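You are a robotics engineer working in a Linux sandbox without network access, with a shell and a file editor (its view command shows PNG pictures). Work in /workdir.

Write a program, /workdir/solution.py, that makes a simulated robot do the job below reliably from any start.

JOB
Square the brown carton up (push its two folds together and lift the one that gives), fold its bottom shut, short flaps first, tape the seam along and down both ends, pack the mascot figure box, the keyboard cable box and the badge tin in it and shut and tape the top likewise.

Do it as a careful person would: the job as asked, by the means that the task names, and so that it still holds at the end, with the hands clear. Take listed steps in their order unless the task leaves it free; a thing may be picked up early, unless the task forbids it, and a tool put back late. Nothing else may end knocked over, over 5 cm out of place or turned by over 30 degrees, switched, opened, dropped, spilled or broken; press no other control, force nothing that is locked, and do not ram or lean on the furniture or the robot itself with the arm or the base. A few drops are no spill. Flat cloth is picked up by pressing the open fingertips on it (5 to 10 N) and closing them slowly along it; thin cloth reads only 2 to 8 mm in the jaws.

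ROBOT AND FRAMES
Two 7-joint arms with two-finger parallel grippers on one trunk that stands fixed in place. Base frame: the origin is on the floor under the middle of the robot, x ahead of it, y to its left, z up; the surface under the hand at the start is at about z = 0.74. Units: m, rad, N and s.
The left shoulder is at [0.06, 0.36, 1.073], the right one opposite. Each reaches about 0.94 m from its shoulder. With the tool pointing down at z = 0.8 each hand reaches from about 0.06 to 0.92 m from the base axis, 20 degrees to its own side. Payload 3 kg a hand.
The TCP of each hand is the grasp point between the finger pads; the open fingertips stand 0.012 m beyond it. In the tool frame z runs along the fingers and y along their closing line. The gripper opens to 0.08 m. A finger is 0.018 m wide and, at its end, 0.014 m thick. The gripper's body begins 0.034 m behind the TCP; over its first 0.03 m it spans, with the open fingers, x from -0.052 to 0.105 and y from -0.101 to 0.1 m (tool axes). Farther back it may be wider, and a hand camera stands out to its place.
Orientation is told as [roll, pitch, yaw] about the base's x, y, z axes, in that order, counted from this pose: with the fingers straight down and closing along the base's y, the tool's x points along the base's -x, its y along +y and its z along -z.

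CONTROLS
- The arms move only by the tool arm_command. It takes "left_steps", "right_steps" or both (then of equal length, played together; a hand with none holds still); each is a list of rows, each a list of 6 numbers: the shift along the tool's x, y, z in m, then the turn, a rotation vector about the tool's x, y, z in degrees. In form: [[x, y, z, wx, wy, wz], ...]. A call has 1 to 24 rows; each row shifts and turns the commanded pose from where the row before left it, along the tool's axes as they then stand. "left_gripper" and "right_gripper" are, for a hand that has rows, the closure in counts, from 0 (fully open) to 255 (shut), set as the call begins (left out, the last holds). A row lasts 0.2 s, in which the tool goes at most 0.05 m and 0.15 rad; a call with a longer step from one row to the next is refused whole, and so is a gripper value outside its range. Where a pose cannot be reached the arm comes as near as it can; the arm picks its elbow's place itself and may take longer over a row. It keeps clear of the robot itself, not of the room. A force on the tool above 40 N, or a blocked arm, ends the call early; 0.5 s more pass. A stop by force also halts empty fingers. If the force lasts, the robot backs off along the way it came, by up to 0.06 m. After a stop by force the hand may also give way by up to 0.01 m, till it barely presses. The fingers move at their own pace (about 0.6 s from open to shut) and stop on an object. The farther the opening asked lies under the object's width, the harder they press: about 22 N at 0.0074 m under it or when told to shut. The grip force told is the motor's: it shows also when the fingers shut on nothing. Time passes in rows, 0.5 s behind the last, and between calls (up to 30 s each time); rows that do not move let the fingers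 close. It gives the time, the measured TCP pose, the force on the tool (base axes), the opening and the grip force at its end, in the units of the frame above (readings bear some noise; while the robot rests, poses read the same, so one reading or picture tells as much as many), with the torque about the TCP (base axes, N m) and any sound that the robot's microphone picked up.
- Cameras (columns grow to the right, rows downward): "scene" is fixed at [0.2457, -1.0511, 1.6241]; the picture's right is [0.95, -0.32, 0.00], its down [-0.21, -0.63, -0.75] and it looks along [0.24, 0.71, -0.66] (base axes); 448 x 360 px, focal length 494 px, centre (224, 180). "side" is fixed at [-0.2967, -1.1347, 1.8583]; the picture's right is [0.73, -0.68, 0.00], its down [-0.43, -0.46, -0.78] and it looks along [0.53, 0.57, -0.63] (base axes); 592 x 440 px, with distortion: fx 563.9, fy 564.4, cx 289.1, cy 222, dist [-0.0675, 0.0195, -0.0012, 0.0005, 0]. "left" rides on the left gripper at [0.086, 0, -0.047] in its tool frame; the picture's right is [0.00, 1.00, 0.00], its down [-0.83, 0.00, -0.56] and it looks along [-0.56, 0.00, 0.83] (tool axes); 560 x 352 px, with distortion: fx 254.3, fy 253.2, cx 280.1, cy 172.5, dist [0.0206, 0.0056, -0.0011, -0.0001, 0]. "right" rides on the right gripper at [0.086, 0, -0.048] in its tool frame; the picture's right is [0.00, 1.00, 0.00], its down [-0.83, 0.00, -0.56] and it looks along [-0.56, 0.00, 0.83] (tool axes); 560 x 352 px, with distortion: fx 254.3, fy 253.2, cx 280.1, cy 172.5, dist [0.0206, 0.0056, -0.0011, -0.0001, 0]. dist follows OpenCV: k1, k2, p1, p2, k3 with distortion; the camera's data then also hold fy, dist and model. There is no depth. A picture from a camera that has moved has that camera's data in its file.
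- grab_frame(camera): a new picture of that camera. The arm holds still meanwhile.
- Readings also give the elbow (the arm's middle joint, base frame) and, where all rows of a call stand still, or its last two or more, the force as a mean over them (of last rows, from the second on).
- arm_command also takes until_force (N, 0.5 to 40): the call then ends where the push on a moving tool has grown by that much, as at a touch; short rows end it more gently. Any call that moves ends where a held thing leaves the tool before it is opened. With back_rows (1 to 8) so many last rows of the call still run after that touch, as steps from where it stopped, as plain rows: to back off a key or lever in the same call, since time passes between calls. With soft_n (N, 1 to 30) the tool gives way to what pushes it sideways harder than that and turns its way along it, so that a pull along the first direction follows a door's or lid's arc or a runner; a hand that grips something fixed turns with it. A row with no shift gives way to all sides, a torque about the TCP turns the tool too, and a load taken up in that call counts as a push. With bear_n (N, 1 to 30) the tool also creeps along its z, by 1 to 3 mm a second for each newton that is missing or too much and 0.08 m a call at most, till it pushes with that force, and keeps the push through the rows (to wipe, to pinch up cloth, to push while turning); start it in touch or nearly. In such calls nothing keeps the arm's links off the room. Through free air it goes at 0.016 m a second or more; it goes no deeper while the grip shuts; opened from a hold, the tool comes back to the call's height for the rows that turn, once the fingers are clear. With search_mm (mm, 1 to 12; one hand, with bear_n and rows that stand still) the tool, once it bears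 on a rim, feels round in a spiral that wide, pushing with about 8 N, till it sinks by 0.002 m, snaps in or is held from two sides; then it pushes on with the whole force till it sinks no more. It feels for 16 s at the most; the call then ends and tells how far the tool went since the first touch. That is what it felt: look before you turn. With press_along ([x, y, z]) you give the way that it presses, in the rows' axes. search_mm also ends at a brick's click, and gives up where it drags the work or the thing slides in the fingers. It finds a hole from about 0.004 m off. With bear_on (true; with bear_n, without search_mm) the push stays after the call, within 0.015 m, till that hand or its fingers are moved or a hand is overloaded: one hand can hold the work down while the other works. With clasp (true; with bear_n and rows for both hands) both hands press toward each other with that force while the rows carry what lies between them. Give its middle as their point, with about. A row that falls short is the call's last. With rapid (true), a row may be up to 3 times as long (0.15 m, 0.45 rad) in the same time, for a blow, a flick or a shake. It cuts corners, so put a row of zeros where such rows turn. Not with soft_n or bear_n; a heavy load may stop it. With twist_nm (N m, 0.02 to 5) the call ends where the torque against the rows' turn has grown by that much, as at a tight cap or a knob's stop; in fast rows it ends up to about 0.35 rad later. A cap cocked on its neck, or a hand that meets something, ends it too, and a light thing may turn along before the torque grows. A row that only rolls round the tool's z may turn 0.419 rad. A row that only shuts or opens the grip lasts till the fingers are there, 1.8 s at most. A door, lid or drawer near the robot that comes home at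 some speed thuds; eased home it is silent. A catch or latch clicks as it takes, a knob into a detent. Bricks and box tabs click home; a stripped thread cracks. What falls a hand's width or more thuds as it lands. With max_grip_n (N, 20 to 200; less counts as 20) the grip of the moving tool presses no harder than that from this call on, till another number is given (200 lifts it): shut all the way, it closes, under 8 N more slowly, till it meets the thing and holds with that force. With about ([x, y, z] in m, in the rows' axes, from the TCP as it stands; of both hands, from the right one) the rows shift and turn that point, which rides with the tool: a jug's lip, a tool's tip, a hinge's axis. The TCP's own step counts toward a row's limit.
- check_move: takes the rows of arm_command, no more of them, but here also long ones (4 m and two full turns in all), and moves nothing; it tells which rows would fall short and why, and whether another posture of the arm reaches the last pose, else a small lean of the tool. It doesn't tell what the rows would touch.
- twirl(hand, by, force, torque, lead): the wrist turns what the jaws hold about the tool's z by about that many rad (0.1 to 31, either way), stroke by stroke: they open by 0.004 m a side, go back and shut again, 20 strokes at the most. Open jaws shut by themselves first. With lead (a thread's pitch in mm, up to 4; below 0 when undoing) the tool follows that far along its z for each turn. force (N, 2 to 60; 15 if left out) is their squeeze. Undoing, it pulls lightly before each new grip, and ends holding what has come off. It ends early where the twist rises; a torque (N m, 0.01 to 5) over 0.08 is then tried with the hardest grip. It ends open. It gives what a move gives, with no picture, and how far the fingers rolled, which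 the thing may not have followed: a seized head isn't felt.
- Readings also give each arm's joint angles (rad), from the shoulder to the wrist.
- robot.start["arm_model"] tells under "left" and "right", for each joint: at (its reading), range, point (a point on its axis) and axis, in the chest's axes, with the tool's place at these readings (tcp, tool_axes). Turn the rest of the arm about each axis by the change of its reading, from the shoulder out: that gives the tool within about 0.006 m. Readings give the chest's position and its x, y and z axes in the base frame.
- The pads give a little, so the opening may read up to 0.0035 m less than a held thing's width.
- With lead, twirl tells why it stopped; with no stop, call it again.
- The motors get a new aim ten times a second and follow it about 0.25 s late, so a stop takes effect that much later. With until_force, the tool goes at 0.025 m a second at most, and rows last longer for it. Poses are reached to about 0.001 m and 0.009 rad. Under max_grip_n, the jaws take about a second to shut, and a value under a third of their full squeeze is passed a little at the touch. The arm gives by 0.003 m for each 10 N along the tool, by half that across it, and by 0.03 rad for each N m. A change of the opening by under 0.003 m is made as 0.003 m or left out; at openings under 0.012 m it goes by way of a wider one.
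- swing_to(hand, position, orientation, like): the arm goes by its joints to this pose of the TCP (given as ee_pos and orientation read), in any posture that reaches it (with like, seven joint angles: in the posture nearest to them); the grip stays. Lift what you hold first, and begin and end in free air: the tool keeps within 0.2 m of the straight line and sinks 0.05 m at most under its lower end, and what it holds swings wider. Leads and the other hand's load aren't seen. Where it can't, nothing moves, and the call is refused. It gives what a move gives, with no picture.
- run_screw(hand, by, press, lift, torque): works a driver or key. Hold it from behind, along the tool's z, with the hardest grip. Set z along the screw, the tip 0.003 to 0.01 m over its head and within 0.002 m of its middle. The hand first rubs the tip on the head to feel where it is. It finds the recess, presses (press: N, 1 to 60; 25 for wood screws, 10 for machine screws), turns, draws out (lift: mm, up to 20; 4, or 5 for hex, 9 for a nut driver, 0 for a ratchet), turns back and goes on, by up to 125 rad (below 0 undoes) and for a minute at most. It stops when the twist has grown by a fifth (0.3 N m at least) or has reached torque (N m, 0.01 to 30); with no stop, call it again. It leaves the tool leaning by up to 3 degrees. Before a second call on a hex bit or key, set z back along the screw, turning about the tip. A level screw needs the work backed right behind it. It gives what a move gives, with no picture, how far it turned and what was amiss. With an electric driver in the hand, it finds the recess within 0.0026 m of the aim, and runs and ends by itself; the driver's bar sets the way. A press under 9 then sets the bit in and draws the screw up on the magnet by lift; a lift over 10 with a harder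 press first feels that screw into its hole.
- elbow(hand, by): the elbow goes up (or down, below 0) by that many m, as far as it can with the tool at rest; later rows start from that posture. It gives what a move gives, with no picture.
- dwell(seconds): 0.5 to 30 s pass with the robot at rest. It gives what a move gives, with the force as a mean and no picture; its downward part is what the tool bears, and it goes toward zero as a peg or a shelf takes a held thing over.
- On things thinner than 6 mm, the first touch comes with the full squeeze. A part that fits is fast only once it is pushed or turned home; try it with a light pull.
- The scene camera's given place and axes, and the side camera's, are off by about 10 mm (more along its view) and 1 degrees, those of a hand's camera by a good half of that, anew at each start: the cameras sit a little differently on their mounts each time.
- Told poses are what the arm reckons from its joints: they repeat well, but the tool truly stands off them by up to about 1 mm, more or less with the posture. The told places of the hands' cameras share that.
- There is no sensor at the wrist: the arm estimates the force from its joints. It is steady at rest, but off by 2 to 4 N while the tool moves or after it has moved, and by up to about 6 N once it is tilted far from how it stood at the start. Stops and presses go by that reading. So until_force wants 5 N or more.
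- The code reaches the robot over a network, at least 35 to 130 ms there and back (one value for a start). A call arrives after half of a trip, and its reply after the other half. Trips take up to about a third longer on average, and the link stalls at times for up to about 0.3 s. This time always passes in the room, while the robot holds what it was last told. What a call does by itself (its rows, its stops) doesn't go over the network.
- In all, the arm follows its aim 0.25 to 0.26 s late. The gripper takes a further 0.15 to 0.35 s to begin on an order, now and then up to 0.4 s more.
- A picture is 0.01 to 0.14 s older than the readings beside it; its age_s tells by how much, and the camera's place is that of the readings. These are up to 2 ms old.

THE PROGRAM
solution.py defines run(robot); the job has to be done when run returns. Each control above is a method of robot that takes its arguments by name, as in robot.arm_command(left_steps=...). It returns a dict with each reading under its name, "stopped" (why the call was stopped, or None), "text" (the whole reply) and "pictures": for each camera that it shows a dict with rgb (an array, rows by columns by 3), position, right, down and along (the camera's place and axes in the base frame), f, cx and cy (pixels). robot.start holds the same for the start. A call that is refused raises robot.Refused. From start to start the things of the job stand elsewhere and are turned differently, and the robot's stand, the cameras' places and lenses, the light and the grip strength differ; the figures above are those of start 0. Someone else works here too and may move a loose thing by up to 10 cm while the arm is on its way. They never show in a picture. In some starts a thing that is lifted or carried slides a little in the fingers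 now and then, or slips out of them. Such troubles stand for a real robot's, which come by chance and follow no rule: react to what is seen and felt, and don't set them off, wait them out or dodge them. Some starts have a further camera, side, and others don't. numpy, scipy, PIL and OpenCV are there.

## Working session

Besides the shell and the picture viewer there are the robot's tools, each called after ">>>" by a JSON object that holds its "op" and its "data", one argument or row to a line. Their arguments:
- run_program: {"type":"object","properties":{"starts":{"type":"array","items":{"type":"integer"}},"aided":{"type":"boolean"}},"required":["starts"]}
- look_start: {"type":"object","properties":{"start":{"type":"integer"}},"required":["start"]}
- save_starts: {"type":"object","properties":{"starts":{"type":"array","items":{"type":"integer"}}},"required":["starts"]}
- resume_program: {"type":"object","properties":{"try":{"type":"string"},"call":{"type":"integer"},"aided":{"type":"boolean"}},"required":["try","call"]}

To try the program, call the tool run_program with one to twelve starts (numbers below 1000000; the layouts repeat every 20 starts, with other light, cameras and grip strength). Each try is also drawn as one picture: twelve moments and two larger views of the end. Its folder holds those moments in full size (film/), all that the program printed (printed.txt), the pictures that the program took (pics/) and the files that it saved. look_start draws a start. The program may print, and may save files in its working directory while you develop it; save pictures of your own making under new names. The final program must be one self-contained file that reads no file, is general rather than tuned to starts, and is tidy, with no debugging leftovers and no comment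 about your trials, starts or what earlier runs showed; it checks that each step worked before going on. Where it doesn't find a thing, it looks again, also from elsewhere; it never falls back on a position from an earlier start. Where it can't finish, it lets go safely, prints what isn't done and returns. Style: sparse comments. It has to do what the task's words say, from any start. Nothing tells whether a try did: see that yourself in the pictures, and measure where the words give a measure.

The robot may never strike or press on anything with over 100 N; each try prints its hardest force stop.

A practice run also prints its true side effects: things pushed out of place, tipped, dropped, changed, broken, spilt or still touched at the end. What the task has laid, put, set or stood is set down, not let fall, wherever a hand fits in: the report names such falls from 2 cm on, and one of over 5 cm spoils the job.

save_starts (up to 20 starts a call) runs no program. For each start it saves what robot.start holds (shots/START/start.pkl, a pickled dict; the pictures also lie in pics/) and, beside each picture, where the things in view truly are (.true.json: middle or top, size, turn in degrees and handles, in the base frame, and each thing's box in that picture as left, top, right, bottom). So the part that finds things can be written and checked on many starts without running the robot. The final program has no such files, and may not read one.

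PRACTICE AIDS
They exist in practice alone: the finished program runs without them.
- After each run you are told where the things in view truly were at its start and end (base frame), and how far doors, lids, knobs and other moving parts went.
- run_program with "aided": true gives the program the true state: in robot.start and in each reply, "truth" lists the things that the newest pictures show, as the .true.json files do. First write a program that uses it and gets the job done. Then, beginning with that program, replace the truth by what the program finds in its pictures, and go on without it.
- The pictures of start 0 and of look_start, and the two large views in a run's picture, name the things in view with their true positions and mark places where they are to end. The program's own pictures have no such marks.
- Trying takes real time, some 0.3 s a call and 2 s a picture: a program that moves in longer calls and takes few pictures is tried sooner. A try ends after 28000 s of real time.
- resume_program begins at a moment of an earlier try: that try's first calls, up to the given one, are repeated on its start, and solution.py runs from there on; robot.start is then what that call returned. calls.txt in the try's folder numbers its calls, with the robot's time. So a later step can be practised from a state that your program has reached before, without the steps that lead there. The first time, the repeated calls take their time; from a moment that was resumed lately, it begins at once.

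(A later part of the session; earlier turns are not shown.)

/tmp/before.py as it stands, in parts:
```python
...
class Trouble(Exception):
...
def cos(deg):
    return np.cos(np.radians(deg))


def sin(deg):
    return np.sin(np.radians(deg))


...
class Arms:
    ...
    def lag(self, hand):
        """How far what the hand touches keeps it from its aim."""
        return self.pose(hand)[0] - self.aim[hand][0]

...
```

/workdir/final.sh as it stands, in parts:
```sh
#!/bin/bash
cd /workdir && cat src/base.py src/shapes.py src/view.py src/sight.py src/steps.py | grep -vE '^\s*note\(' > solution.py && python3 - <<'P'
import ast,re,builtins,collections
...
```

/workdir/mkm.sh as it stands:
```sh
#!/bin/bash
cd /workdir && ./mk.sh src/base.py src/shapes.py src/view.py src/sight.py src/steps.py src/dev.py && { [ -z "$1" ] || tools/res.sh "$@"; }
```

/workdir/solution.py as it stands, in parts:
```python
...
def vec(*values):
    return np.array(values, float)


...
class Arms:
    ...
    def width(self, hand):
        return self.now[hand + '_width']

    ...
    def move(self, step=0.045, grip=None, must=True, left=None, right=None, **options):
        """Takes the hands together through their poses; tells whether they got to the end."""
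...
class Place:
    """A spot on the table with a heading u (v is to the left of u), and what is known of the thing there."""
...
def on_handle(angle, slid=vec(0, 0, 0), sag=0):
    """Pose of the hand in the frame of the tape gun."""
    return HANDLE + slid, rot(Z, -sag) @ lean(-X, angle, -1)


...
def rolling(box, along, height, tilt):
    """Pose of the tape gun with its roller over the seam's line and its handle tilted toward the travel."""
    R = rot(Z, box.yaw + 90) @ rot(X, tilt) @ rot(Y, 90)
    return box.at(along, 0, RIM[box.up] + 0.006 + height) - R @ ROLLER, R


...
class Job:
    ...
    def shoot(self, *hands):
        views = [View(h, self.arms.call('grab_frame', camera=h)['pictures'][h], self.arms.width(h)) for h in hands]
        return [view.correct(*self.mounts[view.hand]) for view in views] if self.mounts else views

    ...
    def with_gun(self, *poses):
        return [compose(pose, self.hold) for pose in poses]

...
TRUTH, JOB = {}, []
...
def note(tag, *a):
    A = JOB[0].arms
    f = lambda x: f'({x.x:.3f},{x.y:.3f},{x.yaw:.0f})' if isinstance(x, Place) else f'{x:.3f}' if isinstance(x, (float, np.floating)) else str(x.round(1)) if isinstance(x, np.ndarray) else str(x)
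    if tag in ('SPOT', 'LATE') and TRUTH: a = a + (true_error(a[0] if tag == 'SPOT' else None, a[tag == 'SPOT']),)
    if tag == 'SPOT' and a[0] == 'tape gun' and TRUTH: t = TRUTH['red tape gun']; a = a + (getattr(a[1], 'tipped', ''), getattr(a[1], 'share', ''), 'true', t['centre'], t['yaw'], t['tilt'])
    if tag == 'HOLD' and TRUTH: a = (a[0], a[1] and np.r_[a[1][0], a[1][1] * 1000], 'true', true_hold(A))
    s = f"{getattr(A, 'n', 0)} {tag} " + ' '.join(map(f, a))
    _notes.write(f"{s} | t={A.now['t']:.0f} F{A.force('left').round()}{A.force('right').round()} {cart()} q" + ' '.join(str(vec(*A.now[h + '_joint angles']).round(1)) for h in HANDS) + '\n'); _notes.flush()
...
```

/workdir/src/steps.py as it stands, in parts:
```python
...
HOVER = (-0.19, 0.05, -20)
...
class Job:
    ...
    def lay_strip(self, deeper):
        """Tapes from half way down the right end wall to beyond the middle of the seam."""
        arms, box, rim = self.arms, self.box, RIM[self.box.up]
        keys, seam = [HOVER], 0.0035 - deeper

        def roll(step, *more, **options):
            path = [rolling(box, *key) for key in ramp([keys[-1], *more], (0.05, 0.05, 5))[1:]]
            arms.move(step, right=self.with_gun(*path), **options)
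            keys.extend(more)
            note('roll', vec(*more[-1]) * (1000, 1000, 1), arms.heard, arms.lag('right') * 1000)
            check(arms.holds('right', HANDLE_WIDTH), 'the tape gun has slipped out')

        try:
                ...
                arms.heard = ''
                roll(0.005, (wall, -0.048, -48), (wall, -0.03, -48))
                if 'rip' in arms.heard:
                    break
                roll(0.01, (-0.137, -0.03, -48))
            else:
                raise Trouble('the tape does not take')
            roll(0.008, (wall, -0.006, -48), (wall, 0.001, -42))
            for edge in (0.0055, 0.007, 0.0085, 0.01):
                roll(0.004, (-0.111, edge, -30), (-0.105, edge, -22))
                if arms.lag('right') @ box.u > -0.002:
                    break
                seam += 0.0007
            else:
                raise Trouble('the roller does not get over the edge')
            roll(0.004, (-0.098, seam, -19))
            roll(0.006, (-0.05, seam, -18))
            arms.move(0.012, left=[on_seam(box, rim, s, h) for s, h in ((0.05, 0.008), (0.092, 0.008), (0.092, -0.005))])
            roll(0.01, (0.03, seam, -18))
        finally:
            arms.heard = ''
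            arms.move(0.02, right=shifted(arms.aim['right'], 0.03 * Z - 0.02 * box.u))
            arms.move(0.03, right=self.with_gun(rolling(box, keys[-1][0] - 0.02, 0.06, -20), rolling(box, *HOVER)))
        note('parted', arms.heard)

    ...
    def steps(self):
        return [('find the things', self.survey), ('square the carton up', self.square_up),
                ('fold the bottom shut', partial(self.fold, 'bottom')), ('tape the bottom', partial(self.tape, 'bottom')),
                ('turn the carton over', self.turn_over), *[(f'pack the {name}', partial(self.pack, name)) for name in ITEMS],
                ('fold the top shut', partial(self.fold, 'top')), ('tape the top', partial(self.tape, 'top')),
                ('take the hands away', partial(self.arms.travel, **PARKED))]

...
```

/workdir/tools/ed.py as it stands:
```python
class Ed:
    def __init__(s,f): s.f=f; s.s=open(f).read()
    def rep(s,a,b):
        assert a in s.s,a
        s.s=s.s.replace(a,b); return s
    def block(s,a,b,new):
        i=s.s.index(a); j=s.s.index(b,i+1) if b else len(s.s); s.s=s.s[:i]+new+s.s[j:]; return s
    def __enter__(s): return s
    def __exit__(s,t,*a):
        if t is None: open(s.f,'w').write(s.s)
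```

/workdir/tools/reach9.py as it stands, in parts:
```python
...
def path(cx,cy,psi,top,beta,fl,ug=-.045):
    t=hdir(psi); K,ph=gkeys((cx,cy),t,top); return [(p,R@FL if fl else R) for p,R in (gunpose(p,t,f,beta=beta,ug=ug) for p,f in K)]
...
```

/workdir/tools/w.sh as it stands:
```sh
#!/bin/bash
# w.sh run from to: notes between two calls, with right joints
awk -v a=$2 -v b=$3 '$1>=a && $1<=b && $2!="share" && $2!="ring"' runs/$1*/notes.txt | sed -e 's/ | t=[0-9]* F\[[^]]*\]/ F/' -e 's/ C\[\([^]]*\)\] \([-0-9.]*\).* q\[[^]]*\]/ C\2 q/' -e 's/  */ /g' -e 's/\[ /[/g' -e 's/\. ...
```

```bash
cd /workdir; python3 - <<'P'
import json,glob,collections
S=collections.defaultdict(list)
for d in glob.glob('/workdir/runs/0[78]*/looks.jsonl'):
    for l in open(d):
        r=json.loads(l); f=r[-1]
        if f and isinstance(f,dict) and 'share' in f and 'size' in f: S[tuple(f['size'])].append(round(f['share'],2))
for k,v in S.items(): print(k,len(v),sorted(v)[:14])
P
tools/w.sh 087_start118 114 421 170 | grep -E 'roll|HOLD|held|TROUBLE|SPOT carton|tape ' | head -90
```

```text
(0.11, 0.052, 0.042) 17 [0.85, 0.85, 0.86, 0.86, 0.86, 0.87, 0.87, 0.87, 0.87, 0.87, 0.87, 0.88, 0.88, 0.88]
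(0.1, 0.05, 0.032) 35 [0.63, 0.64, 0.68, 0.7, 0.72, 0.73, 0.78, 0.81, 0.82, 0.82, 0.83, 0.83, 0.84, 0.84]
(0.054, 0.054, 0.03) 19 [0.6, 0.62, 0.64, 0.75, 0.75, 0.75, 0.75, 0.76, 0.76, 0.77, 0.77, 0.78, 0.78, 0.79]
(0.11, 0.042, 0.052) 3 [0.73, 0.86, 0.87]
(0.1, 0.032, 0.05) 1 [0.84]
114 SPOT carton (0.481,-0.111,89) err 1,1,0.4 F[1 1 0] C-91.0 q [0.2 -0.5 -0 2.5 0 1.2 -0.8]
117 SPOT carton (0.481,-0.111,89) err 1,1,0.4 F[1 0 -1] C-91.0 q [0.2 -0.6 0 2.5 0 1.2 -0.8]
131 SPOT carton (0.491,-0.108,123) err 2,0,-0.0 F[0 1 -0] C-57.0 q [0.2 -0.3 0 2.3 0 1.2 -1.3]
131 tape 0.002 0.000 F[0 1 -0] C-57.0 q [0.2 -0.3 0 2.3 0 1.2 -1.3]
137 held [0.1 -0.3 7.5] F[0 0 -1] C-57.0 q [0.2 -0.3 0 2.3 0 1.2 -1.3]
142 SPOT tape gun (0.535,-0.413,8) err 0,-1,0.2 0 0.908 true [0.535, -0.412, 0.769] 8.000 0 F[1 -0 -0] C-57.0 q [-0.3 -0.1 -0 2.3 0 1.2 -0.7]
150 HOLD 0 [26.4 0.6 -0 -0.1] true [26.1 1.7 0.2] F[-0 1 0] C-57.0 q [0.2 0.4 -0.3 2.4 2.3 0.2 0.8]
154 HOLD 2 [26.8 -0.7 0 -0.1] true [26 1.8 -0.5] F[0 2 -4] C-57.0 q [0.3 -0.1 -0.4 2.3 1.5 0.7 -1.6]
155 roll [-137 -48 -48] [0.1 0 0.2] F[0 2 -1] C-57.0 q [0.2 0.3 -0.5 2.3 1.8 1.2 -1.6]
156 roll [-114 -30 -48] R [1.3 -2.4 0.4] F[4 -4 -4] C-57.0 q [0.2 0.2 -0.4 2.3 1.8 1.1 -1.6]
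157 roll [-114 1 -42] R [1.5 -2.6 0.1] F[3 -2 -4] C-57.0 q [0.2 0 -0.4 2.4 1.7 1 -1.5]
158 roll [-105 5.5 -22 ] R [1.6 -4.3 3.7] F[6 -6 3] C-57.0 q [0.3 -0.2 -0.3 2.5 1.8 0.6 -1.7]
159 roll [-105 7 -22] R [0.8 -0.6 0.3] F[2 1 -3] C-57.0 q [0.3 -0.2 -0.3 2.5 1.7 0.6 -1.7]
160 roll [-98 4.2 -19 ] R [0.9 -0.5 1.7] F[1 -0 4] C-57.0 q [0.4 -0.2 -0.3 2.5 1.8 0.6 -1.8]
161 roll [-50 4.2 -18 ] R [0.1 -0.5 1.7] F[2 0 4] C-57.0 q [0.4 -0.3 -0.2 2.5 1.9 0.5 -1.8]
163 roll [30 4.2 -18 ] R [0.3 -0.7 1.3] F[2 1 5] C-57.0 q [0.5 -0.3 -0.1 2.6 2.2 0.3 -1.9]
169 HOLD 0 [27.8 -0 -0 -0.1] true [27 1.9 -0.6] F[0 0 -4] C-57.0 q [0.2 0.2 -0.2 2.5 2.1 0.1 0.9]
180 SPOT tape gun (0.532,-0.402,8) err 0,-1,0.3 0 0.914 true [0.531, -0.401, 0.769] 8.000 0 F[1 0 -0] C-57.0 q [-0.4 -0.1 0.1 2.2 0 1.2 -0.7]
189 SPOT carton (0.493,-0.107,123) err 3,-1,-0.2 F[0 -1 -0] C-57.0 q [0.2 -0.3 0 2.3 0 1.2 -1.2]
189 tape 1.000 1.000 F[0 -1 -0] C-57.0 q [0.2 -0.3 0 2.3 0 1.2 -1.2]
189 tape 1.000 1.000 F[0 -1 -0] C-57.0 q [0.2 -0.3 0 2.3 0 1.2 -1.2]
203 SPOT carton (0.486,-0.084,34) err -0,0,0.5 F[0 -0 -1] C-147.0 q [0.3 -0.5 0 2.4 0 1.2 -0.8]
217 SPOT carton (0.491,-0.090,123) err 3,0,0.0 F[-0 0 1] C123.0 q [0.2 -0.3 -0 2.3 0 1.2 -1.2]
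217 tape 0.577 0.000 F[-0 0 1] C123.0 q [0.2 -0.3 -0 2.3 0 1.2 -1.2]
223 held [0 -0.2 7.7] F[0 -1 0] C123.0 q [0.2 -0.3 -0 2.3 0 1.2 -1.2]
228 SPOT tape gun (0.532,-0.402,8) err 1,-1,0.2 0 0.896 true [0.531, -0.401, 0.769] 8.000 0 F[0 0 0] C123.0 q [-0.3 -0.1 0 2.2 0 1.2 -0.7]
236 HOLD 0 [26.7 2.8 -0 -0 ] true [27.1 2.9 2.2] F[2 0 2] C123.0 q [-0 0.4 -0 2.4 2.4 0.1 0.5]
240 HOLD 2 [27.3 2.4 0 0 ] true [27 3.4 1.3] F[-0 1 -4] C123.0 q [0 -0.1 -0.1 2.3 1.6 0.7 -1.6]
241 roll [-137 -48 -48] snap [0.6 0.1 0.2] F[-0 3 -2] C123.0 q [-0.1 0.3 -0.1 2.3 1.7 1.1 -1.6]
242 roll [-114 -30 -48] rip [1.8 -3 -0.2] F[4 -4 -5] C123.0 q [-0 0.2 -0.1 2.3 1.8 1.1 -1.6]
243 roll [-114 1 -42] R [1.7 -2.4 0.2] F[3 -3 -4] C123.0 q [-0 0 -0.1 2.4 1.7 1 -1.5]
244 roll [-105 5.5 -22 ] R [1.9 -2.7 0.3] F[3 -4 -4] C123.0 q [0.1 -0.2 0 2.5 1.8 0.6 -1.8]
245 roll [-105 7 -22] R [1.8 -2.2 0.2] F[5 -3 -2] C123.0 q [0.1 -0.2 0 2.5 1.8 0.6 -1.7]
246 roll [-105 8.5 -22 ] R [1.7 -2.6 0.7] F[5 -3 -1] C123.0 q [0.1 -0.2 0 2.5 1.8 0.6 -1.7]
247 roll [-105 10 -22] R [2.3 -2.5 1.6] F[5 -4 -1] C123.0 q [0.1 -0.2 0 2.5 1.8 0.6 -1.7]
253 HOLD 0 [25.8 0.5 -0 -0.1] true [25.7 1.8 0.2] F[1 1 -4] C123.0 q [-0.2 0.2 0.2 2.5 2.3 0 0.7]
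264 SPOT tape gun (0.531,-0.402,8) err 1,-1,0.1 0 0.896 true [0.53, -0.401, 0.769] 8.000 0 F[-1 0 0] C123.0 q [-0.3 -0.1 0.1 2.2 0 1.2 -0.7]
267 TROUBLE the roller does not get over the edge F[1 1 -0] C123.0 q [-0.4 -0.4 0 2.4 0 1.1 -0.7]
275 SPOT carton (0.491,-0.090,123) err 3,0,-0.0 F[0 -0 -0] C123.0 q [0.2 -0.3 0 2.3 0 1.2 -1.2]
275 tape 0.687 1.000 F[0 -0 -0] C123.0 q [0.2 -0.3 0 2.3 0 1.2 -1.2]
281 held [0.7 -0.1 7.6] F[-0 1 -0] C123.0 q [0.2 -0.3 0 2.3 0 1.2 -1.2]
286 SPOT tape gun (0.531,-0.402,8) err 1,-1,-0.2 0 0.921 true [0.53, -0.401, 0.769] 8.000 0 F[0 0 -1] C123.0 q [-0.3 -0.1 0 2.2 0 1.2 -0.7]
294 HOLD 0 [27.3 1.3 -0 -0 ] true [27 2.5 0.5] F[1 -0 3] C123.0 q [-0.1 0.4 0 2.4 2.5 0.1 0.5]
298 HOLD 2 [29.1 0.3 0 0 ] true [28 2.4 -0.7] F[-0 0 -3] C123.0 q [-0 -0.1 -0 2.3 1.6 0.7 -1.6]
299 roll [-137 -48 -48] snap [0.3 0.1 0.1] F[0 1 -2] C123.0 q [-0.1 0.3 -0.1 2.3 1.7 1.1 -1.5]
300 roll [-114 -30 -48] rip [0.8 -3.1 -0.5] F[4 -3 -5] C123.0 q [-0.1 0.2 -0.1 2.3 1.7 1.1 -1.5]
301 roll [-114 1 -42] R [0.5 -2 -0.3] F[4 -3 -3] C123.0 q [-0.1 0 -0.1 2.4 1.7 1 -1.5]
302 roll [-105 5.5 -22 ] R [1.1 -2.2 0.4] F[5 -4 -3] C123.0 q [0 -0.2 0.1 2.5 1.7 0.6 -1.7]
303 roll [-105 7 -22] R [0.4 -1.6 -0.1] F[5 -4 -2] C123.0 q [0 -0.2 0.1 2.5 1.7 0.6 -1.7]
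304 roll [-98 4.2 -19 ] R [0.6 -1.9 0.1] F[4 -3 -4] C123.0 q [0 -0.2 0.1 2.5 1.8 0.6 -1.7]
305 roll [-50 4.2 -18 ] R [1.5 -1.9 0.4] F[6 -5 -4] C123.0 q [0.1 -0.3 0.2 2.5 1.9 0.5 -1.8]
311 HOLD 0 [18.7 -6.3 -0 -0.2] true [19 -1.6 -6.2] F[2 -0 -5] C123.0 q [-0.1 0.2 0.1 2.5 2.4 0.1 0.6]
322 SPOT tape gun (0.531,-0.401,8) err 1,-0,0.1 0 0.919 true [0.53, -0.401, 0.769] 8.000 0 F[0 1 1] C123.0 q [-0.3 -0.1 0 2.2 0 1.2 -0.7]
325 TROUBLE the tape gun has slipped out F[0 0 0] C123.0 q [-0.4 -0.4 -0 2.4 -0 1.1 -0.7]
333 SPOT carton (0.491,-0.090,123) err 2,-0,0.2 F[1 -0 -1] C123.0 q [0.2 -0.3 0 2.3 0 1.2 -1.2]
333 tape 0.687 1.000 F[1 -0 -1] C123.0 q [0.2 -0.3 0 2.3 0 1.2 -1.2]
339 held [0 -0.5 7.6] F[1 -0 -1] C123.0 q [0.2 -0.3 0 2.3 0 1.2 -1.2]
344 SPOT tape gun (0.531,-0.402,8) err 1,-1,0.2 0 0.919 true [0.53, -0.401, 0.769] 8.000 0 F[1 -0 -1] C123.0 q [-0.3 -0.1 0 2.2 0 1.2 -0.7]
352 HOLD 0 [26.9 0.3 -0 -0.1] true [26.5 1.3 0 ] F[2 0 -0] C123.0 q [-0 0.4 -0 2.4 2.4 0.1 0.5]
356 HOLD 2 [28.7 -0.9 0 0.1] true [27.6 1.1 -0.9] F[0 1 -2] C123.0 q [-0 -0.1 -0.1 2.3 1.6 0.7 -1.6]
357 roll [-137 -48 -48] snap [-0.2 -0 0.1] F[0 1 -2] C123.0 q [-0.1 0.3 -0.1 2.3 1.7 1.1 -1.5]
358 roll [-114 -30 -48] rip [0.3 -3.1 0.6] F[3 -4 -4] C123.0 q [-0.1 0.2 -0.1 2.3 1.7 1.1 -1.5]
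359 roll [-114 1 -42] R [0.3 -2.8 0.1] F[4 -1 -4] C123.0 q [-0 0 -0.1 2.4 1.7 1 -1.5]
360 roll [-105 5.5 -22 ] R [1.1 -4 2.1] F[5 -5 -1] C123.0 q [0 -0.2 0 2.5 1.7 0.6 -1.7]
361 roll [-105 7 -22] R [0.9 -3.2 1.2] F[4 -5 -2] C123.0 q [0 -0.2 0 2.5 1.8 0.6 -1.7]
362 roll [-105 8.5 -22 ] R [0.9 -2.6 1.9] F[3 -3 -0] C123.0 q [0 -0.2 0 2.5 1.7 0.6 -1.7]
363 roll [-105 10 -22] R [0.6 -1.2 0.2] F[1 0 -3] C123.0 q [0.1 -0.2 0 2.5 1.7 0.6 -1.7]
364 roll [-98 5.6 -19 ] R [0.2 -1.1 1 ] F[2 0 3] C123.0 q [0.1 -0.2 0.1 2.5 1.8 0.6 -1.7]
365 roll [-50 5.6 -18 ] R [-0.1 -0.5 0.7] F[2 -1 4] C123.0 q [0.1 -0.3 0.1 2.5 1.9 0.5 -1.7]
367 roll [30 5.6 -18 ] R [-0 -1.4 1 ] F[2 1 4] C123.0 q [0.2 -0.3 0.3 2.6 2.1 0.4 -1.8]
373 HOLD 0 [29.1 -0.9 -0 -0 ] true [28.5 1.3 -1.4] F[1 1 -4] C123.0 q [-0.1 0.2 0.1 2.5 2.3 0.1 0.7]
384 SPOT tape gun (0.530,-0.403,8) err 1,-1,0.1 0 0.877 true [0.529, -0.402, 0.769] 8.000 0 F[-0 -1 -1] C123.0 q [-0.3 -0.1 0.1 2.2 0 1.2 -0.7]
393 SPOT carton (0.491,-0.090,123) err 2,0,0.2 F[-0 -0 -0] C123.0 q [0.2 -0.3 0 2.3 0 1.2 -1.2]
393 tape 1.000 1.000 F[-0 -0 -0] C123.0 q [0.2 -0.3 0 2.3 0 1.2 -1.2]
393 tape 1.000 1.000 F[-0 -0 -0] C123.0 q [0.2 -0.3 0 2.3 0 1.2 -1.2]
407 SPOT carton (0.478,-0.087,33) err 1,1,0.4 F[0 0 -0] C33.0 q [0.3 -0.5 0 2.5 0 1.2 -0.8]
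421 SPOT carton (0.479,-0.090,124) err 1,-1,0.9 F[1 -1 0] C-57.0 q [0.2 -0.3 -0 2.3 0 1.2 -1.2]
421 tape 1.000 1.000 F[1 -1 0] C-57.0 q [0.2 -0.3 -0 2.3 0 1.2 -1.2]
```

```bash
cd /workdir; cat > tools/edges.py <<'P'
import glob,re,sys,numpy as np
u=np.array([np.cos(np.radians(123)),np.sin(np.radians(123)),0])
for pat in sys.argv[1:]:
  for d in sorted(glob.glob('runs/'+pat+'*/notes.txt')):
    out=[];cur=None
    for l in open(d):
        if ' HOLD 2 ' in l: cur=[]; out.append(cur)
        m=re.match(r'\d+ roll \[(.*?)\] .*?\[([^\]]*)\] \| t=\d+ F\[.*?\]\[(.*?)\]',l)
        if m and cur is not None:
            k=[float(x) for x in m[1].split()]; lag=np.array([float(x) for x in m[2].split()]); F=np.array([float(x) for x in m[3].split()])
            if k[0]==-105: cur.append(f'{lag@u:.1f}')
            if k[0]==-98: cur.append(f'>{lag@u:.1f}/z{lag[2]:.1f}')
    print(d.split('/')[1],' | '.join(' '.join(c) for c in out))
P
python3 tools/edges.py 076 077 078 079 087; grep -h -o "right_grasp_force[^,]*" runs/087_start118/calls.txt | head -3; sed -n 240,248p runs/087_start118/calls.txt | cut -c1-250
```

```text
076_start32  | -0.4 >0.0/z1.5 |  | 0.9 >0.5/z1.8 |  | 0.6 >1.1/z1.7 |  | -0.2 >-0.5/z1.6
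076_start33  | 0.6 >0.4/z2.2 |  | -5.0 0.3 >-0.3/z2.0 |  | 0.6 >1.0/z2.0 |  | 0.7 >0.4/z2.2
076_start34  | 0.5 >0.5/z2.0 |  | 1.1 >1.0/z2.2 |  | 0.2 >0.1/z2.8 |  | 0.3 >-0.3/z2.1
076_start37  | 0.4 >-0.7/z2.5 |  | 0.6 >0.8/z2.3 |  | 0.9 >0.8/z2.2 |  | 0.8 >0.5/z1.5
076_start38  | 0.4 >0.5/z2.8 |  | -0.3 >-0.6/z2.1 |  | -0.8 >-0.2/z1.9 |  | -4.6 0.2 >0.1/z2.0
076_start39  | 0.4 >0.3/z1.4 |  | 0.6 >1.0/z1.7 |  | 0.2 >-0.1/z1.4 |  | 0.0 >0.6/z1.6
076_start43  | -0.1 >0.1/z2.4 |  | 
076_start46  | -0.1 >-0.2/z2.0 |  | 0.6 >0.7/z1.9 |  | -0.1 >0.7/z2.0 |  | -0.4 >0.0/z2.2
076_start50  | 0.8 >0.6/z2.2 |  | 0.5 >-0.1/z2.4 |  | 0.3 >1.1/z2.3 |  | 0.2 >0.6/z1.8
076_start51  | 0.6 >1.1/z1.4 |  | 0.8 >0.9/z1.6
077_start20 
077_start21 
077_start22 
077_start23 
077_start25 
077_start26 
077_start28 
077_start30 
077_start32 
077_start33 
077_start36 0.9 >0.5/z1.7
077_start38 
078_start20 1.5 >1.0/z1.3
078_start21  | 
078_start22 0.6 >0.2/z1.7 | 0.1 >0.5/z1.4
078_start24 -1.6 >-1.6/z1.9 | -5.0 0.3 >-0.2/z1.9
078_start26  | -4.2 -0.7 >0.1/z2.0 | -3.4 -3.1 -0.8 >-0.8/z1.2
078_start27 0.0 >0.4/z2.1
078_start28 -0.6 >-0.6/z1.6 | 
078_start30 
078_start32  | 0.1 >0.7/z1.7 | 0.2 >-0.1/z1.5
078_start33 -0.2 >0.1/z2.3 | -0.2 >0.2/z1.6
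078_start35 
078_start36 -0.7 >-0.4/z1.9 |  | 0.6 >0.4/z2.0
079_start20 0.1 >0.1/z2.1 | 0.4 >0.1/z2.0
079_start21 -0.1 >-0.4/z1.0 |  | -0.7 >-1.3/z0.9
079_start27 0.5 >0.2/z2.7 |  | -0.0 >-0.6/z2.1
079_start28 -0.9 >-0.4/z2.3 | 0.4 >-0.7/z1.7
079_start30 0.2 >-0.3/z1.9 | -0.1 >-0.4/z1.2
079_start31 0.1 >0.3/z2.5 | 
079_start33 -0.1 >0.4/z2.9 | -0.2 >-0.4/z2.7
079_start35 -0.1 >0.4/z1.4 |  | -0.8 >-0.3/z1.2
079_start37 
079_start39 0.6 >0.9/z1.1 | -0.3 >-1.3/z1.9
087_start114 -0.4 >-0.6/z2.0 | -0.1 >0.3/z2.4 | -0.8 >-0.5/z2.2 | -1.0 >-1.1/z2.0
087_start117 -4.3 -3.9 -0.8 >-0.1/z1.5 | -4.5 -1.2 >-1.3/z1.8 | -4.3 -0.3 >-0.3/z1.7 | -3.2 -2.6 -3.2 -0.6 >-0.1/z1.5
087_start118 -4.5 -0.9 >-0.9/z1.7 | -3.3 -2.8 -3.1 -3.3 | -2.4 -1.6 >-1.9/z0.1 | -4.0 -3.2 -2.7 -1.3 >-1.0/z1.0 | -3.3 -2.4 -2.1 1.0 >0.3/z1.6 | -3.0 -2.2 -2.6 -2.4 | -4.1 -4.1 -0.1 >-0.3/z1.9
087_start121 -0.1 >-0.2/z2.3 | 0.3 >0.2/z1.8
240 389.3 s grab_frame
241 396.2 s arm_command
242 398.6 s arm_command
243 400.6 s arm_command
244 405.1 s arm_command
245 408.8 s arm_command
246 412.6 s arm_command
247 416.4 s arm_command
248 417.3 s arm_command
```

```bash
cd /workdir; cat tools/res.sh; ./mkm.sh 087_start118 tapeB tapeB; cat >> solution.py <<'P'
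AT = 241
AFTER = """
J.box = Place(0.491, -0.090, 123, up='bottom', flaps=None); J.hold = on_handle(27.3, vec(0.0024, 0, 0), 2); J.gun = J.gun_home
def probe(s, end):
    box = s.box
    def go(step, *keys):
        A.move(step, right=s.with_gun(*[rolling(box, *k) for k in keys]))
        s.shoot('left', 'right')
        t = TRUTH['red tape gun']
        note('probe', vec(*keys[-1]) * (1000, 1000, 1), A.lag('right') @ box.u * 1000, A.lag('right')[2] * 1000, A.now['right_grasp_force'], A.width('right') * 1000, t['centre'], t['yaw'], t['tilt'], (s.with_gun(rolling(box, *keys[-1]))[0][0] * 0 + rolling(box, *keys[-1])[0] + rolling(box, *keys[-1])[1] @ vec(0, 0, .029)) * 1000)
    go(0.03, (-0.137, -0.048, -48))
    go(0.005, (-0.114, -0.048, -48), (-0.114, -0.03, -48))
    go(0.008, (-0.114, -0.006, -48), (-0.114, 0.001, -42))
    go(0.004, (-0.111, 0.0055, -30))
    go(0.004, (-0.105, 0.0055, -22))
    go(0.004, (-0.111, 0.01, -30), (-0.105, 0.01, -22))
    go(0.004, (-0.105, 0.013, -22))
    go(0.004, (-0.105, 0.016, -22))
    go(0.004, (-0.098, 0.01, -19))
    go(0.004, (-0.098, 0.005, -19))
Job.tape = probe; Job.attempt = lambda s, n, step: step() or 1
"""
P
```

```text
#!/bin/bash
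# res.sh RUN STAGE [UNTIL]: appends the saved state to solution.py, prints the call to resume from
python3 - "$@" <<'P'
import sys,glob,pickle,base64
f=sorted(glob.glob(f'runs/{sys.argv[1]}*/state_{sys.argv[2]}.pkl'))[-1]; b=open(f,'rb').read()
open('solution.py','a').write(f"\nRESUME = {base64.b64encode(b)!r}\nUNTIL = {(sys.argv[3:] or [None])[0]!r}\n"); print(f.split('/')[1], 'call', pickle.loads(b)[1])
P
087_start118 call 114
```

>>> {"op": "resume_program", "data": {
  "try": "087_start118",
  "call": 241,
  "aided": true
}}

```text
start 118: the program crashed; ended at 396 s after 0 calls; force stops 0; side effects: prize carton back bottom is still touched; prize carton front bottom is still touched; prize tape gun is still touched; picture: runs/088_start118/film.png
truly, at the start (base frame, m): brown carton middle [0.466, -0.07, 0.742], turned -83.0 degrees; mascot figure box middle [0.487, 0.127, 0.767], turned -170.0 degrees; brown carton inside top [0.421, -0.076, 0.818], turned -83.0 degrees; keyboard cable box middle [0.478, 0.221, 0.762], turned -174.0 degrees; badge tin middle [0.468, 0.315, 0.761], turned -174.0 degrees; brown carton back top flap middle [0.572, -0.208, 0.751], turned to 0.0 degrees (shut 90.0, open 0.0); brown carton back wall middle [0.484, -0.219, 0.751], turned to 178.0 degrees (shut 90.0, open 0.0); brown carton right wall middle [0.488, -0.249, 0.744], turned to 2.0 degrees (shut 90.0, open 0.0); red tape gun middle [0.529, -0.403, 0.769], turned 8.0 degrees; carton leaflet middle [0.83, -0.26, 0.873], turned -86.0 degrees; brown carton back bottom flap middle [0.396, -0.23, 0.751], turned to 0.0 degrees (shut 90.0, open 0.0); brown carton right bottom flap middle [0.404, -0.259, 0.744], turned to -0.0 degrees (shut 90.0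, open 0.0); brown carton front top flap middle [0.554, -0.059, 0.742], turned to 0.0 degrees (shut 90.0, open 0.0); brown carton left top flap middle [0.546, -0.03, 0.748], turned to 0.0 degrees (shut 90.0, open 0.0); prize board middle [0.478, 0.221, 0.743], turned -174.0 degrees; brown carton left wall middle [0.462, -0.04, 0.748], turned to 2.0 degrees (shut 90.0, open 0.0)
truly, at the end (base frame, m): brown carton middle [0.557, -0.051, 0.866], turned 123.0 degrees; mascot figure box middle [0.487, 0.127, 0.767], turned -170.0 degrees; brown carton inside top [0.493, -0.093, 0.911], turned 123.0 degrees; keyboard cable box middle [0.478, 0.221, 0.762], turned -174.0 degrees; badge tin middle [0.468, 0.315, 0.761], turned -174.0 degrees; brown carton back bottom flap middle [0.461, -0.114, 0.917], turned to 90.3 degrees (shut 90.0, open 0.0); brown carton front bottom flap middle [0.525, -0.072, 0.917], turned to 90.3 degrees (shut 90.0, open 0.0); red tape gun middle [0.641, -0.32, 0.929], turned 124.0 degrees; brown carton back wall middle [0.428, -0.135, 0.866], turned to 90.1 degrees (shut 90.0, open 0.0); brown carton left bottom flap middle [0.53, -0.151, 0.913], turned to 90.0 degrees (shut 90.0, open 0.0); brown carton left wall middle [0.551, -0.183, 0.866], turned to 89.9 degrees (shut 90.0, open 0.0); brown carton back top flap middle [0.428, -0.135, 0.778], turned to -0.2 degrees (shut 90.0, open 0.0); brown carton front top flap middle [0.557, -0.052, 0.778], turned to 0.7 degrees (shut 90.0, open 0.0); brown carton left top flap middle [0.551, -0.183, 0.781], turned to 0.0 degrees (shut 90.0, open 0.0); carton leaflet middle [0.83, -0.26, 0.873], turned -86.0 degrees; prize board middle [0.478, 0.221, 0.743], turned -174.0 degrees
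truly, parts that move: brown carton back top flap turns from 90 (shut) to 0 (open) degrees: 0 at the start, -1 to 1.7 on the way, -0.2 at the end; brown carton back wall turns from 90 (shut) to 0 (open) degrees: 178 at the start, 45 to 178 on the way, 90.1 at the end; brown carton right wall turns from 90 (shut) to 0 (open) degrees: 2 at the start, 2 to 135 on the way, 89.9 at the end; brown carton back bottom flap turns from 90 (shut) to 0 (open) degrees: 0 at the start, 0 to 90.3 on the way, 90.3 at the end; brown carton right bottom flap turns from 90 (shut) to 0 (open) degrees: -0 at the start, -0 to 124 on the way, 90 at the end; brown carton front top flap turns from 90 (shut) to 0 (open) degrees: 0 at the start, 0 to 1.4 on the way, 0.7 at the end; brown carton left top flap turns from 90 (shut) to 0 (open) degrees: 0 at the start, 0 to 0 on the way, 0 at the end; brown carton left wall turns from 90 (shut) to 0 (open) degrees: 2 at the start, 2 to 135 on the way, 89.9 at the end
Traceback (most recent call last):
  File "solution.py", line 1807, in run
    if not J.attempt(name, step): return print('NOT DONE', tag)
           ~~~~~~~~~^^^^^^^^^^^^
  File "<string>", line 20, in <lambda>
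  File "<string>", line 10, in probe
  File "<string>", line 6, in go
NameError: name 'A' is not defined. Did you mean: 'AT'?
```

```bash
cd /workdir; sed -i 's/^    box = s.box$/    box, A = s.box, s.arms/' solution.py; tail -22 solution.py | head -5
```

```text
AT = 241
AFTER = """
J.box = Place(0.491, -0.090, 123, up='bottom', flaps=None); J.hold = on_handle(27.3, vec(0.0024, 0, 0), 2); J.gun = J.gun_home
def probe(s, end):
    box, A = s.box, s.arms
```

>>> {"op": "resume_program", "data": {
  "try": "087_start118",
  "call": 241,
  "aided": true
}}

```text
start 118: the program ran to its end; ended at 416 s after 30 calls; force stops 0; side effects: prize carton back bottom is still touched; prize carton front bottom is still touched; prize tape gun is still touched; picture: runs/089_start118/film.png
truly, at the start (base frame, m): brown carton middle [0.466, -0.07, 0.742], turned -83.0 degrees; mascot figure box middle [0.487, 0.127, 0.767], turned -170.0 degrees; brown carton inside top [0.421, -0.076, 0.818], turned -83.0 degrees; keyboard cable box middle [0.478, 0.221, 0.762], turned -174.0 degrees; badge tin middle [0.468, 0.315, 0.761], turned -174.0 degrees; brown carton back top flap middle [0.572, -0.208, 0.751], turned to 0.0 degrees (shut 90.0, open 0.0); brown carton back wall middle [0.484, -0.219, 0.751], turned to 178.0 degrees (shut 90.0, open 0.0); brown carton right wall middle [0.488, -0.249, 0.744], turned to 2.0 degrees (shut 90.0, open 0.0); red tape gun middle [0.529, -0.403, 0.769], turned 8.0 degrees; carton leaflet middle [0.83, -0.26, 0.873], turned -86.0 degrees; brown carton back bottom flap middle [0.396, -0.23, 0.751], turned to 0.0 degrees (shut 90.0, open 0.0); brown carton right bottom flap middle [0.404, -0.259, 0.744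], turned to -0.0 degrees (shut 90.0, open 0.0); brown carton front top flap middle [0.554, -0.059, 0.742], turned to 0.0 degrees (shut 90.0, open 0.0); brown carton left top flap middle [0.546, -0.03, 0.748], turned to 0.0 degrees (shut 90.0, open 0.0); prize board middle [0.478, 0.221, 0.743], turned -174.0 degrees; brown carton left wall middle [0.462, -0.04, 0.748], turned to 2.0 degrees (shut 90.0, open 0.0)
truly, at the end (base frame, m): brown carton middle [0.557, -0.051, 0.866], turned 123.0 degrees; mascot figure box middle [0.487, 0.127, 0.767], turned -170.0 degrees; brown carton inside top [0.493, -0.093, 0.911], turned 123.0 degrees; keyboard cable box middle [0.478, 0.221, 0.762], turned -174.0 degrees; badge tin middle [0.468, 0.315, 0.761], turned -174.0 degrees; brown carton right bottom flap middle [0.456, -0.036, 0.913], turned to 90.0 degrees (shut 90.0, open 0.0); brown carton back bottom flap middle [0.46, -0.114, 0.917], turned to 90.3 degrees (shut 90.0, open 0.0); brown carton front bottom flap middle [0.525, -0.072, 0.917], turned to 90.3 degrees (shut 90.0, open 0.0); red tape gun middle [0.592, -0.249, 1.042], turned 129.0 degrees; brown carton right wall middle [0.435, -0.004, 0.866], turned to 89.9 degrees (shut 90.0, open 0.0); brown carton back wall middle [0.428, -0.135, 0.866], turned to 90.1 degrees (shut 90.0, open 0.0); brown carton left bottom flap middle [0.53, -0.151, 0.913], turned to 90.0 degrees (shut 90.0, open 0.0); brown carton right top flap middle [0.435, -0.004, 0.781], turned to -0.0 degrees (shut 90.0, open 0.0); brown carton left wall middle [0.551, -0.183, 0.866], turned to 89.9 degrees (shut 90.0, open 0.0); brown carton back top flap middle [0.428, -0.135, 0.778], turned to -0.2 degrees (shut 90.0, open 0.0); brown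 carton front top flap middle [0.557, -0.052, 0.778], turned to 0.7 degrees (shut 90.0, open 0.0)
truly, parts that move: brown carton back top flap turns from 90 (shut) to 0 (open) degrees: 0 at the start, -0.2 to 0 on the way, -0.2 at the end; brown carton back wall turns from 90 (shut) to 0 (open) degrees: 178 at the start, 90.1 to 178 on the way, 90.1 at the end; brown carton right wall turns from 90 (shut) to 0 (open) degrees: 2 at the start, 2 to 89.9 on the way, 89.9 at the end; brown carton back bottom flap turns from 90 (shut) to 0 (open) degrees: 0 at the start, 0 to 90.3 on the way, 90.3 at the end; brown carton right bottom flap turns from 90 (shut) to 0 (open) degrees: -0 at the start, -0 to 90 on the way, 90 at the end; brown carton front top flap turns from 90 (shut) to 0 (open) degrees: 0 at the start, 0 to 0.7 on the way, 0.7 at the end; brown carton left top flap turns from 90 (shut) to 0 (open) degrees: 0 at the start, 0 to 0 on the way, 0 at the end; brown carton left wall turns from 90 (shut) to 0 (open) degrees: 2 at the start, 2 to 89.9 on the way, 89.9 at the end
Done
```

```bash
cd /workdir; grep probe runs/089_start118/notes.txt | sed 's/ | t=[0-9]* F\[[^]]*\]\(\[[^]]*\]\).*/ \1/'; python3 - <<'P'
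from PIL import Image
import glob
fs=sorted(glob.glob('runs/089_start118/pics/*_left.png'))[-10:]
fr=sorted(glob.glob('runs/089_start118/pics/*_right.png'))[-10:]
W=Image.new('RGB',(560*3,352*2))
for k,f in enumerate([fs[3],fs[4],fs[5],fr[3],fr[4],fr[5]]): W.paste(Image.open(f).rotate(180),((k%3)*560,(k//3)*352))
W.save('v/a.png')
P
```

```text
244 probe [-137.  -48.  -48.] -0.070 -0.879 22.300 22.000 [0.64, -0.32, 0.928] 124.000 89 [ 640.7 -320.6  929.3] [-0.  3. -2.]
247 probe [-114.  -30.  -48.] -3.447 0.021 21.400 23.600 [0.631, -0.307, 0.945] 125.000 90 [ 628.2 -301.3  947.3] [ 3. -4. -5.]
250 probe [-114.    1.  -42.] -2.747 -0.130 21.900 23.600 [0.626, -0.301, 0.99] 125.000 89 [ 624.5 -295.6  992.4] [ 3. -2. -4.]
253 probe [-111.     5.5  -30. ] -2.513 0.327 22.000 23.900 [0.615, -0.284, 1.021] 127.000 89 [ 613.1 -278.  1022.5] [ 3. -3. -3.]
256 probe [-105.     5.5  -22. ] -2.715 0.158 22.000 24.300 [0.605, -0.268, 1.036] 130.000 89 [ 601.8 -260.6 1037.3] [ 4. -4. -3.]
259 probe [-105.   10.  -22.] -2.493 1.258 21.800 24.300 [0.604, -0.267, 1.041] 131.000 88 [ 601.8 -260.6 1041.8] [ 4. -4. -0.]
262 probe [-105.   13.  -22.] -1.189 0.958 23.000 23.900 [0.603, -0.265, 1.044] 130.000 89 [ 601.8 -260.6 1044.8] [ 3. -2. -0.]
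265 probe [-105.   16.  -22.] 0.475 0.358 21.800 22.000 [0.599, -0.26, 1.046] 129.000 88 [ 601.8 -260.6 1047.8] [ 0.  1. -4.]
268 probe [-98.  10. -19.] -0.560 0.192 22.100 22.000 [0.593, -0.25, 1.044] 130.000 88 [ 594.7 -249.7 1046.8] [ 1.  1. -3.]
271 probe [-98.   5. -19.] -0.036 2.492 22.200 22.000 [0.592, -0.249, 1.042] 129.000 88 [ 594.7 -249.7 1041.8] [1. 0. 5.]
```

View /workdir/v/a.png

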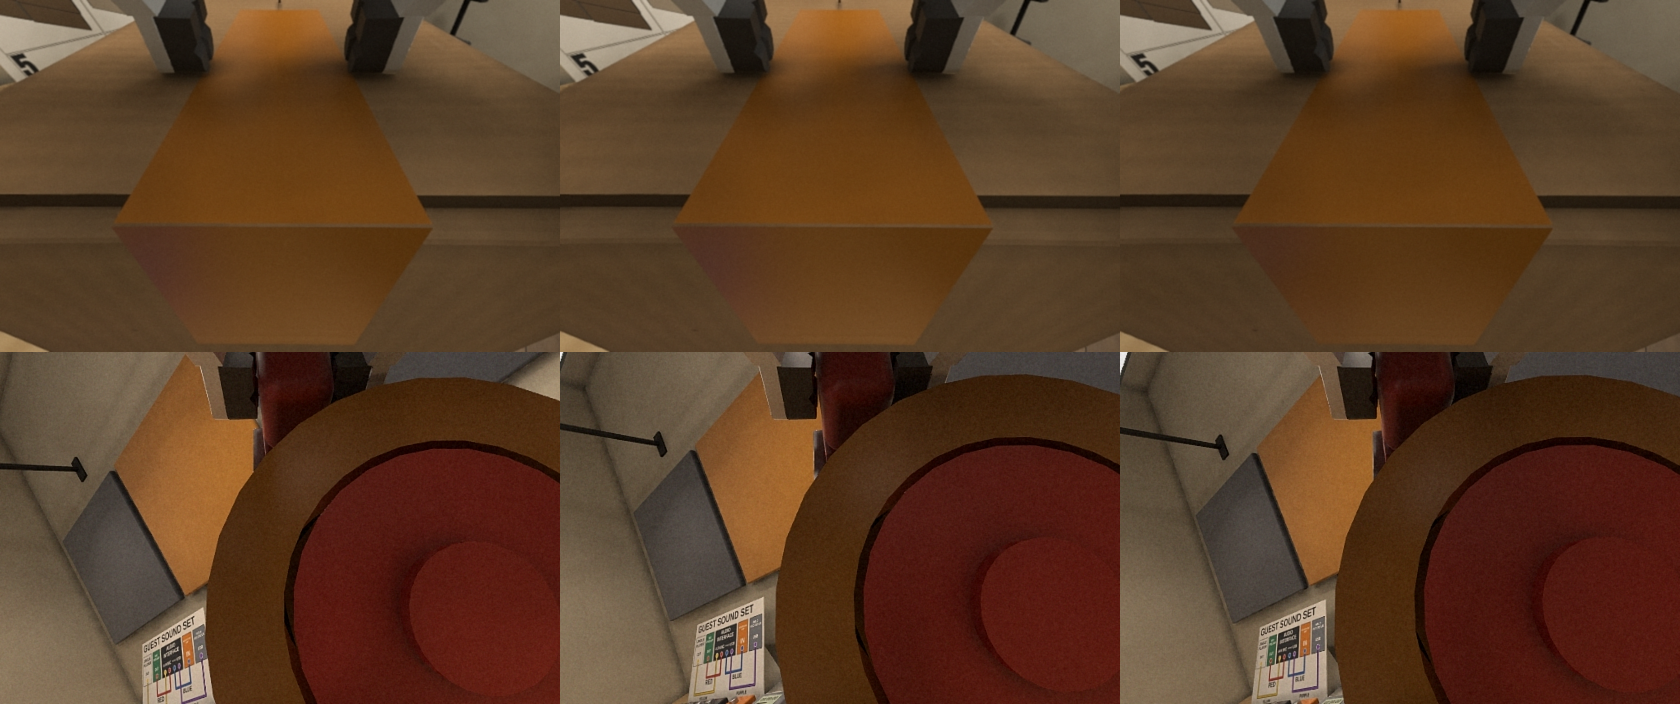

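```bash
cd /workdir; python3 - <<'P'
import sys; sys.path.insert(0,'tools')
from ed import Ed
with Ed('src/steps.py') as e:
    e.rep("""        keys, seam = [HOVER], 0.0035 - deeper
""","""        keys, seam, unloaded = [HOVER], 0.0035 - deeper, arms.width('right')
""")
    e.rep("""            for edge in (0.0055, 0.007, 0.0085, 0.01):
                roll(0.004, (-0.111, edge, -30), (-0.105, edge, -22))
                if arms.lag('right') @ box.u > -0.002:
                    break
                seam += 0.0007
            else:
                raise Trouble('the roller does not get over the edge')
            roll(0.004, (-0.098, seam, -19))
""","""            for before, edge in ((-0.111, 0.0055), (-0.118, 0.0085), (-0.119, 0.011), (-0.12, 0.014), (-0.12, 0.017)):
                roll(0.004, (before, edge, -30), (-0.105, edge, -22))
                # a roller that is caught on the edge holds the hand back and pries the fingers apart
                if arms.lag('right') @ box.u > -0.002 and arms.width('right') < unloaded + 0.001:
                    break
                seam += 0.0005
            else:
                raise Trouble('the roller does not get over the edge')
            roll(0.004, (-0.103, 0.0055, -21), (-0.098, seam, -19))
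""")
    e.rep("""arms.heard, arms.lag('right') * 1000)""","""arms.heard, arms.lag('right') * 1000, arms.width('right') * 1000)""")
P
cat runs/086_start117/printed.txt | cut -c1-200; cat tools/grabs.py; grep -c . runs/086_start117/calls.txt; tail -130 runs/086_start117/calls.txt | awk '{printf "%s:%s:%s ", $1,$2,substr($4,1,2)}'
```

```text
An attempt to tape the bottom failed: right hand out of reach, approached as far as the arm can
An attempt to tape the bottom failed: right hand out of reach, approached as far as the arm can
An attempt to tape the bottom failed: right hand out of reach, approached as far as the arm can
An attempt to tape the bottom failed: right hand out of reach, approached as far as the arm can
An attempt to tape the bottom failed: right hand out of reach, approached as far as the arm can
Not done: tape the bottom; turn the carton over; pack the mascot figure box; pack the keyboard cable box; pack the badge tin; fold the top shut; tape the top; take the hands away
import sys,glob,re
from PIL import Image,ImageDraw
r=glob.glob('runs/'+sys.argv[1]+'*')[0]; a,b=int(sys.argv[2]),int(sys.argv[3])
calls=[l.split() for l in open(r+'/calls.txt') if re.match(r'\d+ [\d.]+ s',l)]
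g=[c for c in calls if c[-1]=='grab_frame']
P=sorted(glob.glob(r+'/pics/*.png'),key=lambda f:int(re.findall(r'(\d+)_\w+\.png',f)[0])); P=P[len(P)-len(g):]
sel=[(c,f) for c,f in zip(g,P) if a<=int(c[0])<=b]
W,H=350,220; S=Image.new('RGB',(4*W,(len(sel)+3)//4*H))
for i,(c,f) in enumerate(sel):
    im=Image.open(f).convert('RGB').resize((W,H),Image.LANCZOS); ImageDraw.Draw(im).text((3,3),f'call {c[0]} t{c[1]} {f.split("/")[-1]}',fill='yellow'); S.paste(im,(i%4*W,i//4*H))
S.save('v/a.png')
286
157:267.3:ar 158:268.7:ar 159:270.1:ar 160:271.5:ar 161:273.5:ar 162:277.1:sw 163:278.1:ar 164:278.2:gr 165:279.9:ar 166:280.0:gr 167:281.2:ar 168:282.8:sw 169:283.6:ar 170:284.4:ar 171:285.8:sw 172:287.7:sw 173:288.9:ar 174:289.0:gr 175:289.2:gr 176:291.5:sw 177:293.4:sw 178:294.9:ar 179:296.7:ar 180:298.1:ar 181:303.6:ar 182:304.8:ar 183:307.4:ar 184:308.4:ar 185:310.5:sw 186:311.6:sw 187:312.9:ar 188:313.0:gr 189:313.1:gr 190:315.0:sw 191:317.4:sw 192:318.4:ar 193:320.4:ar 194:321.8:ar 195:327.3:ar 196:328.5:ar 197:331.1:ar 198:332.1:ar 199:333.4:sw 200:336.1:sw 201:337.4:ar 202:337.5:gr 203:337.6:gr 204:340.0:sw 205:341.0:ar 206:341.1:gr 207:343.9:ar 208:345.1:ar 209:346.5:ar 210:349.2:sw 211:350.2:ar 212:350.4:gr 213:352.3:ar 214:352.4:gr 215:353.4:ar 216:355.7:sw 217:356.5:ar 218:360.3:sw 219:361.5:ar 220:363.7:ar 221:365.1:ar 222:365.2:gr 223:366.7:ar 224:372.1:ar 225:373.7:ar 226:375.1:ar 227:377.5:ar 228:380.5:sw 229:382.0:ar 230:382.1:gr 231:383.8:ar 232:383.9:gr 233:386.8:ar 234:388.7:sw 235:389.5:ar 236:389.6:gr 237:391.3:ar 238:391.4:gr 239:394.8:ar 240:395.7:ar 241:397.7:ar 242:399.1:ar 243:400.6:ar 244:401.4:ar 245:402.2:ar 246:405.1:sw 247:406.6:ar 248:406.7:gr 249:408.4:ar 250:408.5:gr 251:412.7:ar 252:413.5:ar 253:415.6:ar 254:417.0:ar 255:418.4:ar 256:419.3:ar 257:422.1:sw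 258:423.7:ar 259:423.8:gr 260:425.4:ar 261:425.6:gr 262:428.9:ar 263:429.8:ar 264:432.0:ar 265:433.0:ar 266:434.4:ar 267:437.3:sw 268:438.3:ar 269:438.4:gr 270:440.1:ar 271:440.2:gr 272:443.6:ar 273:444.4:ar 274:446.5:ar 275:447.6:ar 276:448.8:ar 277:451.6:sw 278:453.2:ar 279:453.3:gr 280:454.9:ar 281:455.1:gr 282:459.0:ar 283:459.8:ar 284:461.8:ar 285:462.9:ar 286:464.3:ar 
```

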